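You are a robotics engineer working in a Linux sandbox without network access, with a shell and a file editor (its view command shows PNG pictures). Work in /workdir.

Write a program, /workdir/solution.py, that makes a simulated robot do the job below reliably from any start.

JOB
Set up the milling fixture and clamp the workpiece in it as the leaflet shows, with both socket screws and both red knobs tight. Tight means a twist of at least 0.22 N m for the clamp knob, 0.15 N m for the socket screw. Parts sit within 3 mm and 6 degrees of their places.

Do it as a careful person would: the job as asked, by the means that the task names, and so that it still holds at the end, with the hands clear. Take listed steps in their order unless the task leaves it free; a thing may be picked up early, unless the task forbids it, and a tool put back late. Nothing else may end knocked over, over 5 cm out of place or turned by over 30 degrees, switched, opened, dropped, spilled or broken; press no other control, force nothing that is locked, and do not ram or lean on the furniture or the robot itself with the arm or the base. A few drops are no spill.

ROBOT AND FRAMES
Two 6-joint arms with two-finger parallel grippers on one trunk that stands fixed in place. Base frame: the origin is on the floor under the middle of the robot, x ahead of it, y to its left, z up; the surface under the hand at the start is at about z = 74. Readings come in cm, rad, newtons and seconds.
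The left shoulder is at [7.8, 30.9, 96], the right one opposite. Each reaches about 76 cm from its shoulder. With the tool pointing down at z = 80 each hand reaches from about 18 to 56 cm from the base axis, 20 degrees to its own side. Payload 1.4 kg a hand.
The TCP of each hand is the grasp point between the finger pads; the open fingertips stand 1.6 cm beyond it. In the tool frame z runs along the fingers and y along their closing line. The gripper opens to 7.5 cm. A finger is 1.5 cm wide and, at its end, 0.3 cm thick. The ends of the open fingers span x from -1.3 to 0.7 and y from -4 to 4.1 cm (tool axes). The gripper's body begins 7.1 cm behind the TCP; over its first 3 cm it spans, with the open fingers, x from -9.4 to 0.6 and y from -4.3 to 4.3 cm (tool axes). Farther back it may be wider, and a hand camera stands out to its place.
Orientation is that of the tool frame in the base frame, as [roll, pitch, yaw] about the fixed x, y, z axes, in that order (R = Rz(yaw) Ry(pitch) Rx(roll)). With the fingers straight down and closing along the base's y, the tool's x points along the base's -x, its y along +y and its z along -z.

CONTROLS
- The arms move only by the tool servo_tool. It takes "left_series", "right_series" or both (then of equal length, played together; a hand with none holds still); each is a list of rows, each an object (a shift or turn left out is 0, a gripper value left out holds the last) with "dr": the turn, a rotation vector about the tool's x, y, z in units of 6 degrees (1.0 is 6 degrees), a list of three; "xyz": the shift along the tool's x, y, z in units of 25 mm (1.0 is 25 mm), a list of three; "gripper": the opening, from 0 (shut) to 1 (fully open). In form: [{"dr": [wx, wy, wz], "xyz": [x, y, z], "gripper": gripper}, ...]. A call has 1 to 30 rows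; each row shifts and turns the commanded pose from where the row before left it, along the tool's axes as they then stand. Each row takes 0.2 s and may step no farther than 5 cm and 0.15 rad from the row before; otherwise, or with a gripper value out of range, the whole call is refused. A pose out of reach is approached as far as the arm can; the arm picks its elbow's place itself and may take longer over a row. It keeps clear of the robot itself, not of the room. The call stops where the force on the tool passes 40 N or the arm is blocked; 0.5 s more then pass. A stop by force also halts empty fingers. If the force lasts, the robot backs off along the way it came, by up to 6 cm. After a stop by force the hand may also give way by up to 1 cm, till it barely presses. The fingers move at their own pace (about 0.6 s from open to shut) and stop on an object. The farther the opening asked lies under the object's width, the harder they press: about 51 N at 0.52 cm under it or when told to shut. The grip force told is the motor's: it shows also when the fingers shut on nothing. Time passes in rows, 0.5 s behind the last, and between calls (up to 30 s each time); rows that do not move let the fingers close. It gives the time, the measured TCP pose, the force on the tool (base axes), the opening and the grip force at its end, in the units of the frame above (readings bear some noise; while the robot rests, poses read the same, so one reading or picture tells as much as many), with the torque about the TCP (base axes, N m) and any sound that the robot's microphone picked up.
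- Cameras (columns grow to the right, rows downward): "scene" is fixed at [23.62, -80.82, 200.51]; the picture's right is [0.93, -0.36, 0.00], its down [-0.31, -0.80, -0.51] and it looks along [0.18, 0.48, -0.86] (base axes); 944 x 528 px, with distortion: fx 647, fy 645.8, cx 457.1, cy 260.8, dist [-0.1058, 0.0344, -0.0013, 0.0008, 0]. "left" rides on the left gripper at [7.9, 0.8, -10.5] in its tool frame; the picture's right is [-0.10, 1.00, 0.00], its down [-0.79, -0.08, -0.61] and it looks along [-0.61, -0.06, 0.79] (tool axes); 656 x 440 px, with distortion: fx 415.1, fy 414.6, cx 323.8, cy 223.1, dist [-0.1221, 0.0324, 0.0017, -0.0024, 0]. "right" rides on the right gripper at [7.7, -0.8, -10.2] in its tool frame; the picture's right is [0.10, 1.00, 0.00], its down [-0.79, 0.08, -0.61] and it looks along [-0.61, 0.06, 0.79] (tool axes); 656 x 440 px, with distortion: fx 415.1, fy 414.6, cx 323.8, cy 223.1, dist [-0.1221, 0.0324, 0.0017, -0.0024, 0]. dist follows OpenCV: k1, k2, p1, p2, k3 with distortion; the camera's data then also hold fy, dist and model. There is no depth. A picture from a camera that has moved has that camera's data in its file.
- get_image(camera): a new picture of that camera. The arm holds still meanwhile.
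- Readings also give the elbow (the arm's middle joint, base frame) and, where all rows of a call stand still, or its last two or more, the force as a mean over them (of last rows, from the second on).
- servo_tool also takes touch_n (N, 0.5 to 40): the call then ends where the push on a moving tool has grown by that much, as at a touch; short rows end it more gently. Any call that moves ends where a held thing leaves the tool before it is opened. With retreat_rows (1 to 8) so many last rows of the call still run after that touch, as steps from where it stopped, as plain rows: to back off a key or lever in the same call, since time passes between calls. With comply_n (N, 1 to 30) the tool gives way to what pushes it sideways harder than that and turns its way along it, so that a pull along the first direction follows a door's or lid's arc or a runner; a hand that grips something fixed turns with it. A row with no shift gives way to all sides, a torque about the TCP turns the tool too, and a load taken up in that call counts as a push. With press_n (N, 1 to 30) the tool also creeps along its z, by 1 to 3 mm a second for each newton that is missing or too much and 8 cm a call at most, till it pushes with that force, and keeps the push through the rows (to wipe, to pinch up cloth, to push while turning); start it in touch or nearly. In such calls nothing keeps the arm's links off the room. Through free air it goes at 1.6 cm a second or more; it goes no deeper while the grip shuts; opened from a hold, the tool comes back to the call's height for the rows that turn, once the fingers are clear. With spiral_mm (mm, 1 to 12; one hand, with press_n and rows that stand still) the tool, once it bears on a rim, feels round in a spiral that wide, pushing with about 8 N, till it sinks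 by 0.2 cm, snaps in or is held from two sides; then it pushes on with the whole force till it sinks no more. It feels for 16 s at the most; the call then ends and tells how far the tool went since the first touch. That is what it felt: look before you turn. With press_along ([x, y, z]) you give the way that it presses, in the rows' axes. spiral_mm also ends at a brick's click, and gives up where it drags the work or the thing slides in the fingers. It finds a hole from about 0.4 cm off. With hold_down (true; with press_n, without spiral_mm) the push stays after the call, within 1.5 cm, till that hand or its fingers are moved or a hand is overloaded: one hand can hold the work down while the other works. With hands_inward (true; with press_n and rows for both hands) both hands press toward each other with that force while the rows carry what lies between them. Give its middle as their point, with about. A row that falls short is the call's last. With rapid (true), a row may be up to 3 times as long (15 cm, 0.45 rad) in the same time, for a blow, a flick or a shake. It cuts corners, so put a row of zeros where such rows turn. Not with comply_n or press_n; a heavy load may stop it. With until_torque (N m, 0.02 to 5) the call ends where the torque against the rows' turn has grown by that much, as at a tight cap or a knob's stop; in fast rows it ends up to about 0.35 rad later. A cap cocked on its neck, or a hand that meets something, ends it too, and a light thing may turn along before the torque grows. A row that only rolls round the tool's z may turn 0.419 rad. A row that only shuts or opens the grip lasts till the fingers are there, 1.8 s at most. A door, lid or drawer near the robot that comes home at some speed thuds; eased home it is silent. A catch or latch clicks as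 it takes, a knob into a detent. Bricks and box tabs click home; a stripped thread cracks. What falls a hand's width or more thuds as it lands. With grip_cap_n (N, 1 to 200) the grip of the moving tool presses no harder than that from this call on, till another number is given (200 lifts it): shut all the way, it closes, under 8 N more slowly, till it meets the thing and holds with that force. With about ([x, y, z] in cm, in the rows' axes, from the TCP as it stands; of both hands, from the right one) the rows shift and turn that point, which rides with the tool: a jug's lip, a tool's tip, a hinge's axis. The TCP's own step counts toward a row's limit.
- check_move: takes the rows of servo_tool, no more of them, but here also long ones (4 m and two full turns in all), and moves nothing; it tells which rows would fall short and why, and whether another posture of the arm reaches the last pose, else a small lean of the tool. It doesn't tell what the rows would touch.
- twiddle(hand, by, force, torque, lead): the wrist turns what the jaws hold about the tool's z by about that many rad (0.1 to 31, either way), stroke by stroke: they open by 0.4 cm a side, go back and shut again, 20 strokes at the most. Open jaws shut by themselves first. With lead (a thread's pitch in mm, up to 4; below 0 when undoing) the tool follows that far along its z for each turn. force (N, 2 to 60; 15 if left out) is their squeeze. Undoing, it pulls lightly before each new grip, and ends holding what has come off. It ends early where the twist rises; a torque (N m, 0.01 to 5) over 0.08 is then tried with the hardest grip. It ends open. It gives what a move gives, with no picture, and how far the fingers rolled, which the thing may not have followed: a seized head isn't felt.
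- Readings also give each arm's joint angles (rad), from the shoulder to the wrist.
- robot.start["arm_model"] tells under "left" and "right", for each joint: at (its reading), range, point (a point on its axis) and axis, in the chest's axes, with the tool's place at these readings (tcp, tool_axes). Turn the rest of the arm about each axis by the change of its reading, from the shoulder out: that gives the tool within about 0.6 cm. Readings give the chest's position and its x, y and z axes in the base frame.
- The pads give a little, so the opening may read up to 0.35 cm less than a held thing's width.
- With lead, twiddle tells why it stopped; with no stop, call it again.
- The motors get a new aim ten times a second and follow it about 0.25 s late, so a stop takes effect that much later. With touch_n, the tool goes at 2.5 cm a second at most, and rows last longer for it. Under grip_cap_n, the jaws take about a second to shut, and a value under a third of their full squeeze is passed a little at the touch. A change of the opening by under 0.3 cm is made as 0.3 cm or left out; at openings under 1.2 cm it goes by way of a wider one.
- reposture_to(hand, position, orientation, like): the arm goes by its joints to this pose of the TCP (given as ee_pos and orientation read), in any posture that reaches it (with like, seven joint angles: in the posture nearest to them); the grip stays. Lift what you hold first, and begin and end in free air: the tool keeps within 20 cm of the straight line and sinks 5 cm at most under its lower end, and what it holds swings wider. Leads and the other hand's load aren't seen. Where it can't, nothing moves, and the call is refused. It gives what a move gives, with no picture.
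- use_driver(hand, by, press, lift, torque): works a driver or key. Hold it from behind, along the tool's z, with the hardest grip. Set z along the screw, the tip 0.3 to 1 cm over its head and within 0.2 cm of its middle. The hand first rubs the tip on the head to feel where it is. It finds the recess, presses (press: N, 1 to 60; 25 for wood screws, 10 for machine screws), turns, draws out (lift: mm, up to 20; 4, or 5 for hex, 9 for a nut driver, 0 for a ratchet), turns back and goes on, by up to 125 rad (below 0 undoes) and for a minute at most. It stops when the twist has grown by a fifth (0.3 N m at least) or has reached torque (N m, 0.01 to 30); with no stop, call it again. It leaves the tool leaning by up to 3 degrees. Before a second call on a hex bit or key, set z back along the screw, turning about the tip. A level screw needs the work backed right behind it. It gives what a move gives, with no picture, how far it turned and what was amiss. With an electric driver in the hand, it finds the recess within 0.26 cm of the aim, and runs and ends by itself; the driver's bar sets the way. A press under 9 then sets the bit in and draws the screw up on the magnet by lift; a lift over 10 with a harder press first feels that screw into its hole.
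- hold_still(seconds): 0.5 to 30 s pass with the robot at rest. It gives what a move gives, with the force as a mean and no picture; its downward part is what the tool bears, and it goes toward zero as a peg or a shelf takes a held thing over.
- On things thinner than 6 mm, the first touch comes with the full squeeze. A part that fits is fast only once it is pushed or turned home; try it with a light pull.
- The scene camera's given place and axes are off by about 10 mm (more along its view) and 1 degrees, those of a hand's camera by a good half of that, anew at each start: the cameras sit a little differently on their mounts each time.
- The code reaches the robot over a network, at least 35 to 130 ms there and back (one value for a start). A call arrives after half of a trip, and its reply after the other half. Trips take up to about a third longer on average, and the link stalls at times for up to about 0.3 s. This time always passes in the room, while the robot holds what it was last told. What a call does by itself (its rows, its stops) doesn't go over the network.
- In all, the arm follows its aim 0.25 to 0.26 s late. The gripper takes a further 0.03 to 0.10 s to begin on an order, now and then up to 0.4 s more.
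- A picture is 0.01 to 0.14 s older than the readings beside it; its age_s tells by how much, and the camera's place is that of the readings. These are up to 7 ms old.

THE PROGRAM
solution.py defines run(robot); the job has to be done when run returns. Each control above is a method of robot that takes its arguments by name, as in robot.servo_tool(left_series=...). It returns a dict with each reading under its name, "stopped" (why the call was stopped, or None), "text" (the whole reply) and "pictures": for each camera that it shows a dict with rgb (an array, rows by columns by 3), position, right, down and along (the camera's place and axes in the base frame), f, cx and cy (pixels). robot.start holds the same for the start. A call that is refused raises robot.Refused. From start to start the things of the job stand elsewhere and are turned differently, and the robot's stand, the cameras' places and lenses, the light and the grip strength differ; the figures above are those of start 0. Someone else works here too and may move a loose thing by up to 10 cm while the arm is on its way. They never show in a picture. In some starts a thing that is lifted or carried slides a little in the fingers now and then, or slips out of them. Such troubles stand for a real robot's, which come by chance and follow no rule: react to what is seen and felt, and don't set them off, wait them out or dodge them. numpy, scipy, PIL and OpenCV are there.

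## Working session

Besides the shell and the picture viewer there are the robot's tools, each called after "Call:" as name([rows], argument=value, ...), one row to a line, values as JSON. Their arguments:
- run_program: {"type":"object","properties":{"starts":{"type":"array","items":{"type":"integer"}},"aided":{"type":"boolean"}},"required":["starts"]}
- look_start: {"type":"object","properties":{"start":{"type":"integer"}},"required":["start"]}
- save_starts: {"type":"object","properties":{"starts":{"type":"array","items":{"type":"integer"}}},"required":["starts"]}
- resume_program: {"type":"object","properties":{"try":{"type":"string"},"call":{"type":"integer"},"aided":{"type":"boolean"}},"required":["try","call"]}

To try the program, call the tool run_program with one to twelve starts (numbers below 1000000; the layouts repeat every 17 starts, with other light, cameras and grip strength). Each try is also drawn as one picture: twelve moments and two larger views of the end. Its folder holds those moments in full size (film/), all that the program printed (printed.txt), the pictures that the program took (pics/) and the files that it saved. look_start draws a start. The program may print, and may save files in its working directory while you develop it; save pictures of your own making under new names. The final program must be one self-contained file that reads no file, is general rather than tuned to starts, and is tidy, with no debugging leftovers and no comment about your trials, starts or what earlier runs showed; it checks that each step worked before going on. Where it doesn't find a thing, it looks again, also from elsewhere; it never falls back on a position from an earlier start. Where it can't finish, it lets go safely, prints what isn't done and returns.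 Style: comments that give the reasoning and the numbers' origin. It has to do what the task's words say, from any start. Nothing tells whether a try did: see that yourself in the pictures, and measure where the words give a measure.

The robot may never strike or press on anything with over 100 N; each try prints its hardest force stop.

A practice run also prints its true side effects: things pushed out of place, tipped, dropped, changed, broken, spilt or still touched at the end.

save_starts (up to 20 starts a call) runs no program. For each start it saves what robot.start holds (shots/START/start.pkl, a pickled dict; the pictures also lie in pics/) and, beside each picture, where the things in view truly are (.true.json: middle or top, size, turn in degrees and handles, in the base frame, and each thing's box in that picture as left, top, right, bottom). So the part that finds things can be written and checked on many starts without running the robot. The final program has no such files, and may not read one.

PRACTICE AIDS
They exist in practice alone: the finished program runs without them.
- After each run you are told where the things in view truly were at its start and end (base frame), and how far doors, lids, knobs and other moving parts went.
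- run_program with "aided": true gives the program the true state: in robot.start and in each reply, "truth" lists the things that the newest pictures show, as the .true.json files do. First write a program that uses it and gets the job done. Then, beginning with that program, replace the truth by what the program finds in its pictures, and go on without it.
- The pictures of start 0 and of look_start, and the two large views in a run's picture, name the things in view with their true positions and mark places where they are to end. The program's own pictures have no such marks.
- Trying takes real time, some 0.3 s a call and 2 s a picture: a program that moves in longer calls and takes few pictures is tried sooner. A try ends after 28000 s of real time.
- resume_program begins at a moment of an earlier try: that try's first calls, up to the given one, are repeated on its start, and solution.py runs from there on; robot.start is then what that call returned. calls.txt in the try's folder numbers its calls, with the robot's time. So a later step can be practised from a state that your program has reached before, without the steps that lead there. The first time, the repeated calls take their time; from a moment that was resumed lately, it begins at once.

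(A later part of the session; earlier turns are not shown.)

```bash
cd /workdir && cat dev/src/78_moves.py
```

```text
# --------------------------------------------------------------------------- planning a part's way to its seat

TAKE_GAPE, LEAVE_GAPE = 1.4, .7     # how much wider than the part the fingers are, coming and going
RELAY_COST = 6.


def hover(shape, T):
    """How far over its grip the hand looks at a part: with the fingertips well over its top."""
    return max(3.5, np.ptp(apply(T, shape.points)[:, 2]) + 1.2)


def toll(shape, T):
    """The cost of putting a part down: on a narrow foot it is easily knocked over."""
    up = T[..., 2, 2]
    return RELAY_COST + 3 * (up > .9) * (shape.pieces[0].half[0] < .6) + 5 * (abs(up) > .9) * (shape is SCREW)


def reach(arm, places):
    return norm((places - apply(arm.stand, [arm.chain.base]))[..., :2])


class Move:
    """An arm brings a thing from the pose `start` to `end`, which may be a seat's.

    `grip` is the tool's pose in the thing's frame, `width` the thing's between the fingers.
    """

    def __init__(self, thing, start, arm, grip, width, end, seat=None, gape=TAKE_GAPE):
        self.thing, self.start, self.end, self.seat = thing, start, end, seat
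        self.arm, self.grip, self.width, self.gape = arm, grip, width, gape


class Slide(Move):
    """A fingertip slides a thing by a `stroke` over the table, its aim `press` cm too low."""

    def __init__(self, thing, arm, tool, opening, end, stroke, press):
        super().__init__(thing, thing.T, arm, inv(thing.T) @ tool, opening, end)
        self.stroke, self.press = stroke, press


class Stop:
    """A pose in which a part may be taken or left, with the cost of each arm's grips there."""

    def __init__(self, cell, shape, T, thing=None, seat=None):
        self.cell, self.shape, self.T, self.thing, self.seat = cell, shape, T, thing, seat
        self.own = np.concatenate([grips.costs for _ in cell.arms for grips in GRIPS[shape]])
        self.rate(bool(thing or seat))

    def rate(self, exactly, without=()):
        gape, rises, care = TAKE_GAPE, np.array([0, .7, 1]) * hover(self.shape, self.T), 0
        if self.seat:
            gape, rises = LEAVE_GAPE, np.linspace(0, self.seat.entry - self.T[2, 3] + 1, 3)
            care = 3 if self.shape is BLOCK else 1
        things = {arm: self.cell.obstacles(arm, (self.thing, *without)) if exactly else None for arm in self.cell.arms}
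        rated = [stances(arm, grips, self.T, gape, things[arm], rises, care)
                 for arm in self.cell.arms for grips in GRIPS[self.shape]]
        self.costs, self.twins = map(np.concatenate, zip(*rated))
        self.exact = exactly

    def move(self, index, end=None, seat=None):
        """The move that starts here with one of the grips."""
        start = self.twins[index]
        for arm, grips in itertools.product(self.cell.arms, GRIPS[self.shape]):
            if index < len(grips.poses):
                return Move(self.thing, start, arm, grips.poses[index], grips.width, end, seat)
            index -= len(grips.poses)


def sources(cell, things, worst):
    """The stops at which things can be taken at a cost under `worst`.

    Failing that, the pads may meet a round one that lies 18 degrees askew; shutting, they square it up.
    """
    def usable(stops):
        for stop in stops:
            stop.costs[stop.costs > worst] = np.inf
        return [stop for stop in stops if np.isfinite(stop.costs).any()]

    return (usable([Stop(cell, thing.shape, thing.T, thing) for thing in things])
            or usable([Stop(cell, thing.shape, about(thing.middle, turn(2, rad(angle))) @ thing.T, thing)
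                       for thing in things if not thing.shape.folds and abs(thing.T[2, 2]) < .9 for angle in (18, -18)]))


def table_spots(cell, shape, step, without=()):
    """Places on the table that have room for a shape, and how much (up to 5 cm)."""
    spots = corners(np.arange(-16, 18, step), np.arange(-50, 51, step), [TABLE])
    room = np.min([thing.distance(spots + .5 * EZ) for thing in cell.obstacles(cell.arms[0], without)], 0) - shape.radius
    rolling = (spots[:, 0] - (TABLE_MIDDLE - TABLE_HALF)[0]) / 2 - 2 if shape not in FLAT else np.inf      # toward the table's edge
    return spots[room > 1], np.minimum(np.minimum(room, rolling), 5)[room > 1]


def awkwardness(arm, places):
    """At about 39 cm from its shoulder a hand can lean the most ways."""
    return .25 * np.maximum(abs(reach(arm, places) - 39), 3)


def relay_spots(cell, shape):
    """Roomy places on the table: one handy for each arm, and two for both."""
    spots, room = table_spots(cell, shape, 1.)
    awkward, chosen = [awkwardness(arm, spots) for arm in cell.arms], []
    for bother in (*awkward, np.maximum(*awkward), np.maximum(*awkward)):
        chosen.append(spots[(room - bother).argmax()])
        room[norm(spots - chosen[-1]) < 5] = -np.inf
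    return chosen


def plan(cell, seat, starts):
    """The first move of the cheapest way from one of the stops to a seat, or None.

    Where no single grip suits both ends, the part is put down in between, up to three times:
    for the other arm, or to be turned. Those stops are rated roughly until a plan uses them.
    """
    shape = seat.shape
    goal, relays = Stop(cell, shape, seat.at(seat.lowest), starts[0].thing, seat), []
    if min((start.costs + goal.own + goal.costs).min() for start in starts) > RELAY_COST + 7:
        relays = [Stop(cell, shape, shape.resting(R, spot)) for spot in relay_spots(cell, shape) for R in shape.attitudes(15)]
    stops = [goal] + relays
    tolls = np.array([0] + [toll(shape, stop.T) for stop in relays])
    while True:
        costs = np.array([stop.costs for stop in stops])
        onward, after = np.r_[0, np.full(len(relays), np.inf)], np.zeros(len(stops), int)
        for _ in range(4):
            leave = costs + (tolls + onward)[:, None]       # the cost from leaving it there with each grip
            where, rest = leave.argmin(0), leave.min(0) + goal.own
            grip = (costs + rest).argmin(1)
            onward[1:], after[1:] = (costs + rest).min(1)[1:], where[grip][1:]
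        start = min(starts, key=lambda start: (start.costs + rest).min())
        index = (start.costs + rest).argmin()
        if np.isinf(start.costs[index] + rest[index]):
            return None
        chain = [where[index]]
        while chain[-1] and len(chain) < 5:
            chain.append(after[chain[-1]])
        rough = [stops[k] for k in chain if not stops[k].exact]
        if not rough:
            DEV['plan'] = f'cost {start.costs[index] + rest[index]:.1f} r{len(chain) - 1}'
            return start.move(index, stops[chain[0]].twins[index], stops[chain[0]].seat)
        for stop in rough:
            stop.rate(True, [start.thing])


def landings(cell, move):
    """Poses on the table in which a move's part can be left, held as it is; the best first, with their costs."""
    arm, shape = move.arm, move.thing.shape
    spots, room = table_spots(cell, shape, 3., [move.thing])
    # A screw taken from its head can't be laid quite flat; it falls the last 24 degrees.
    rests = shape.rests + ([turn(1, rad(105))] if shape is SCREW and move.start[2, 2] < -.9 else [])
    lying = np.concatenate([twins(shape, shape.resting(R, np.zeros(3))) for R in shape.attitudes(15, rests)])
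    ends = shifted(lying, spots[:, None])
    tools = ends @ move.grip
    slack = np.minimum(*(arm.slack(arm.angles(shifted(tools, rise * EZ))) for rise in (0, hover(shape, lying[0]))))
    cost = ((np.min([awkwardness(either, spots) for either in cell.arms], 0) - room)[:, None] + toll(shape, lying)
            + np.where((slack > .04) & (tools[..., 2, 2] < -.3), .12 / np.maximum(slack, .04), np.inf))
    best = cost.ravel().argsort()[:min(np.isfinite(cost).sum(), 1500)]
    if not len(best):
        return []
    ends, tools = ends.reshape(-1, 4, 4)[best], tools.reshape(-1, 4, 4)[best]
    balls, things = hand_balls(min(move.width + TAKE_GAPE, FULL_OPENING), move.width), cell.obstacles(arm, [move.thing])
    cost = cost.ravel()[best] + np.maximum(*(cramp(arm, shifted(tools, rise * EZ), balls, things) for rise in (.2, 2.5)))
    return [(cost[k], ends[k]) for k in cost.argsort() if np.isfinite(cost[k])]


def fetch(cell, starts):
    """A move that only brings a part to a handier place on the table, or None."""
    options = []
    for start in starts:
        costs = start.costs + start.own
        count = min(np.isfinite(costs).sum(), 120)
        for index in costs.argsort()[:count:count // 8 + 1]:
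            move = start.move(index)
            for cost, move.end in landings(cell, move)[:1]:
                options.append((cost + costs[index], move))
    DEV['plan'] = 'fetch'
    return min(options, key=lambda option: option[0], default=(0, None))[1]


def leanings(arm, place, leans, rolls):
    """Tool axes for a hand that works at a place, leaning outward and rolled by so many degrees."""
    outward = place - apply(arm.stand, [arm.chain.base])[0]
    return attitude(*corners(np.arctan2(outward[1], outward[0]) + rad(np.arange(-48, 49, 12)), rad(leans), rad(rolls)).T)


def snatch(cell, thing):
    """A move that fetches a standing peg from beyond the reach of a square grip, or None.

    A hand that is rolled can lean farther before its body meets the table. Its fingers then
    come down slanting, and so wider open, and tip the peg by up to 40 degrees as they shut.
    """
    grips, gape, options = GRIPS[thing.shape][0], 2.4, []
    collar, balls = apply(thing.T, [[0, 0, grips.top - .2]])[0], hand_balls(grips.width + gape)
    for arm, x in itertools.product(cell.arms, (0, .3)):
        R = leanings(arm, collar, np.arange(50, 67, 2), np.arange(-60, 61, 3))
        tools = pose(collar - R @ [x, 0, 1], R)
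        slack, slant = arm.slack(arm.angles(tools)), abs(R[:, 2, 1])
        for k in np.nonzero((slack > .04) & (slant < .65))[0]:
            way = shifted(tools[k], np.outer(np.arange(0, 5, .5), EZ))
            cost = .12 / slack[k] + 3 * slant[k] + cramp(arm, way, balls, cell.obstacles(arm, [thing])).max()
            if np.isfinite(cost) and (room := clearance(apply(way, balls[:, :3]), balls[:, 3], [thing]).min()) > .1:
                tipped = about(collar, rot(unit(np.cross(R[k, :, 1], EZ)) * np.arcsin(R[k, 2, 1]))) @ thing.T
                options.append((cost + .4 / room, Move(thing, tipped, arm, inv(tipped) @ tools[k], grips.width, None, gape=gape)))
    for _, move in sorted(options, key=lambda option: option[0])[:5]:
        for _, move.end in landings(cell, move)[:1]:
            DEV['plan'] = 'snatch %.1f' % min(o[0] for o in options)
            return move
    return None


def remoteness(cell, shape, T, things):
    """A rating of how hard a part is to get at, which also holds where it can't be gripped.

    It counts how far out the wrist has to be, with the hand leaning up to 50 degrees, and
    how deep other things stand in the cone that the leaning hand fills.
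    """
    tools = np.concatenate([(twins(shape, T)[:, None] @ grips.poses[::7]).reshape(-1, 4, 4) for grips in GRIPS[shape]])
    awry = np.maximum(tools[:, 2, 2] + .64, abs(tools[:, 2, 1]) - .1)
    wrists = apply(tools[awry <= max(awry.min(), 0)], [[0, 0, -20]])
    far, arm = min(((reach(arm, wrists).min(), arm) for arm in cell.arms), key=lambda x: x[0])
    back, lengths = unit(level(apply(arm.stand, [arm.chain.base])[0, :2] - T[:2, 3])), np.arange(4, 17, 2)
    cone = T[:3, 3] + np.outer(lengths, unit(back + EZ))
    return .4 * max(far, 38) - clearance(cone[None], .5 * lengths, things, -np.inf, 0)[0]


def dragged(thing, point, way, facing=None):
    """A thing's poses, cm by cm, while a point of it is taken straight along `way`.

    The table's friction acts near its rim, so it swings round like a trailer. On a side
    with the inward normal `facing`, a finger slips once its push slants by 35 degrees.
    """
    poses = [thing.T]
    for travelled in range(14):
        lever = level((point + travelled * way - apply(poses[-1], [thing.shape.middle])[0])[:2])
        swing = np.cross(lever, way)[2] / ((.8 * thing.shape.radius) ** 2 + lever @ lever)
        if facing is not None:
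            if unit(way - swing * np.cross(EZ, lever)) @ facing < .82:
                break
            facing = turn(2, swing) @ facing
        poses.append(shifted(about(point + travelled * way, turn(2, swing)) @ poses[-1], way))
    return poses


def shoves(thing):
    """Ways to slide a thing: price, spots for the fingertips, direction, pressure (cm) and the thing's poses.

    Pushing from behind is the surest. What is too far for that is hooked by its largest hole; so far
    out, the arm presses with only 1 to 2 N for each cm that its aim lies too low.
    """
    shape, points = thing.shape, apply(thing.T, thing.shape.points)
    sides = ConvexHull(points[:, :2]).equations
    for way in circle(24):
        for x, y, radius in shape.holes[:1] if shape in FLAT else ():
            point = apply(thing.T, [[x, y, shape.height]]) + max(radius - .8, 0) * way
            yield 3, point, way, 5 if shape is WORKPIECE else 2.2, dragged(thing, point[0], way)
        across = np.cross(EZ, way)
        for share in (-.6, 0, .6) if shape.radius > 3 else (0,):
            start = level(thing.middle[:2], TABLE) + share * ((points - thing.middle) @ across).max() * across
            slopes = np.minimum(sides[:, :2] @ way[:2], -1e-9)
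            depths = np.where(slopes < -1e-6, -sides @ [*start[:2], 1] / slopes, -np.inf)
            point, facing = start + depths.max() * way, -level(sides[depths.argmax(), :2])
            yield 0, point - np.outer([1, 1.7, 2.5], way), way, 0, dragged(thing, point, way, facing if shape.radius > 3 else None)


def sliding_grip(cell, arm, opening, thing, spots, end):
    """The cost, first pose and stroke of the hand whose lower fingertip goes best from one of the spots to `end`."""
    R = leanings(arm, thing.middle, np.r_[0:30:10, 30:66:4], np.arange(-120, 121, 15))
    tools, strokes = pose(spots[:, None] - lowest_corner(R, opening), R).reshape(-1, 4, 4), np.repeat(end - spots, len(R), 0)
    shares = np.linspace(1, 0, int(norm(strokes).max() / 2.5) + 2, endpoint=False)
    stages = [shifted(tools, .2 * EZ + step) for step in (0, hover(thing.shape, thing.T) * EZ, *np.multiply.outer(shares, strokes))]
    slack = np.min([arm.slack(arm.angles(stage)) for stage in stages], 0)
    cost = .5 * norm(strokes) - .5 * norm(strokes[0]) + 2 + 2 * tools[:, 2, 2] + np.where(slack > .02, .08 / np.maximum(slack, .02), np.inf)
    for k, stage in enumerate(stages):
        if (open := np.isfinite(cost)).any():
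            cost[open] += cramp(arm, stage[open], hand_balls(opening), cell.obstacles(arm, [thing] * (k > 1))) * 2 / len(stages)
    return cost.min(), tools[cost.argmin()], strokes[cost.argmin()]


def slide_plan(cell, thing):
    """A move that slides or turns a part on the table so that it is easier to take, or None."""
    shape, things, options = thing.shape, cell.obstacles(cell.arms[0], [thing]), []
    for price, spots, way, press, poses in shoves(thing):
        X = apply(np.array(poses), shape.skin[::3])
        room = np.minimum(clearance(X, np.zeros(X.shape[1]), things, -np.inf, 4), (TABLE_HALF - abs(X[..., :2] - TABLE_MIDDLE)).min((1, 2)) - 5)
        free = np.cumprod(room >= min(room[0] - .2, 1.2)).sum() - 1
        lengths = (8, 14) if press else (3, 6, 9, 14)        # a hook needs some way to take hold
        for length in {min(length, free) for length in lengths if free >= lengths[0]}:
            been = sum(norm(gap(poses[length], T) * [1, 1, 0, 8, 8, 8]) < 3 for T in cell.slid_from)
            rating = price + remoteness(cell, shape, poses[length], things) - .4 * room[length] + .05 * length + 3 * been
            options.append((rating, spots, spots[0] + (length + .5) * way, press, poses[length]))
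    moves = []
    for rating, spots, end, press, T in sorted(options, key=lambda option: option[0]):
        if len(moves) > 25 or any(total < rating + 3 for total, _ in moves):
            break
        for arm in cell.arms:
            # An open finger reaches round a tall thing, beside the hand; a hook takes the shut ones.
            for opening in (0,) if press else (0, FULL_OPENING):
                cost, tool, stroke = sliding_grip(cell, arm, opening, thing, spots, end)
                if np.isfinite(cost):
                    ease = min(Stop(cell, shape, T, thing).costs.min(), 10)
                    moves.append((rating + cost + ease + 2 * bool(opening), Slide(thing, arm, tool, opening, T, stroke, press)))
                    break
    DEV['plan'] = 'slide %.1f' % min([m[0] for m in moves], default=0)
    return min(moves, key=lambda option: option[0], default=(0, None))[1]
```

```bash
cd /workdir && cmp solution.py dev/final_050.py && echo "identical to the tested file"; sed -n 1,45p solution.py; grep -n -i -E "LOG\(|DEV\[|KEEP\(|checkpoint|truth|traceback|imwrite|pickle|start ?[0-9]|earlier run|trial" solution.py; grep -n "print(" solution.py; grep -n -E "^TIGHT|^TURNS" -A1 solution.py
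```

```text
identical to the tested file
"""Set up the milling fixture and clamp the workpiece, in the leaflet's order."""
import contextlib
import functools
import itertools

import cv2
import numpy as np
from scipy.optimize import least_squares
from scipy.spatial import ConvexHull
from scipy.spatial.transform import Rotation

cv2.setNumThreads(1)
EZ = np.array([0., 0, 1])
DOWN = np.diag([-1., 1., -1.])      # fingers down, closing along y, camera toward the robot
rad = np.radians


class Trouble(Exception):
    """A step didn't work; the message says which."""


class NoWay(Trouble):
    """The arm can't get to a pose without touching something."""


class Upset(Trouble):
    """A part that was in its place has been pushed out of it."""


class Dropped(Trouble):
    """The part has slipped out of the fingers."""


# --------------------------------------------------------------------------- poses
# A pose is a 4 x 4 matrix; most helpers also take stacks of them.

def turn(axis, angle):
    """Rotation matrices about coordinate axis 0, 1 or 2."""
    angle = np.asarray(angle, float)
    i, j = (axis + 1) % 3, (axis + 2) % 3
    R = np.zeros(angle.shape + (3, 3))
    R[..., axis, axis] = 1
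    R[..., i, i] = R[..., j, j] = np.cos(angle)
    R[..., j, i] = np.sin(angle)
    R[..., i, j] = -np.sin(angle)
601:    The bounds lie between the clusters that the things form in log(R/G) and log(B/G).
604:    red, blue, light = np.log(shade[..., 0] / shade[..., 1]), np.log(shade[..., 2] / shade[..., 1]), shade.mean(-1)
1199:    contrast = norm(np.log(colours[0] / colours[1]))
2810:        print("Not done: " + ", ".join(missing) if missing else "The fixture is set up and the workpiece is clamped.")
2819:        print("Giving up:", trouble)
2536:TURNS = {SCREW: 4, KNOB: 5.8}               # from the thread's start till the part bears
2537:TIGHT = {SCREW: .15, KNOB: .22}             # N m, as the task asks
2538-RUNNING = .06                               # N m that the wrist's own friction shows while it rolls
```

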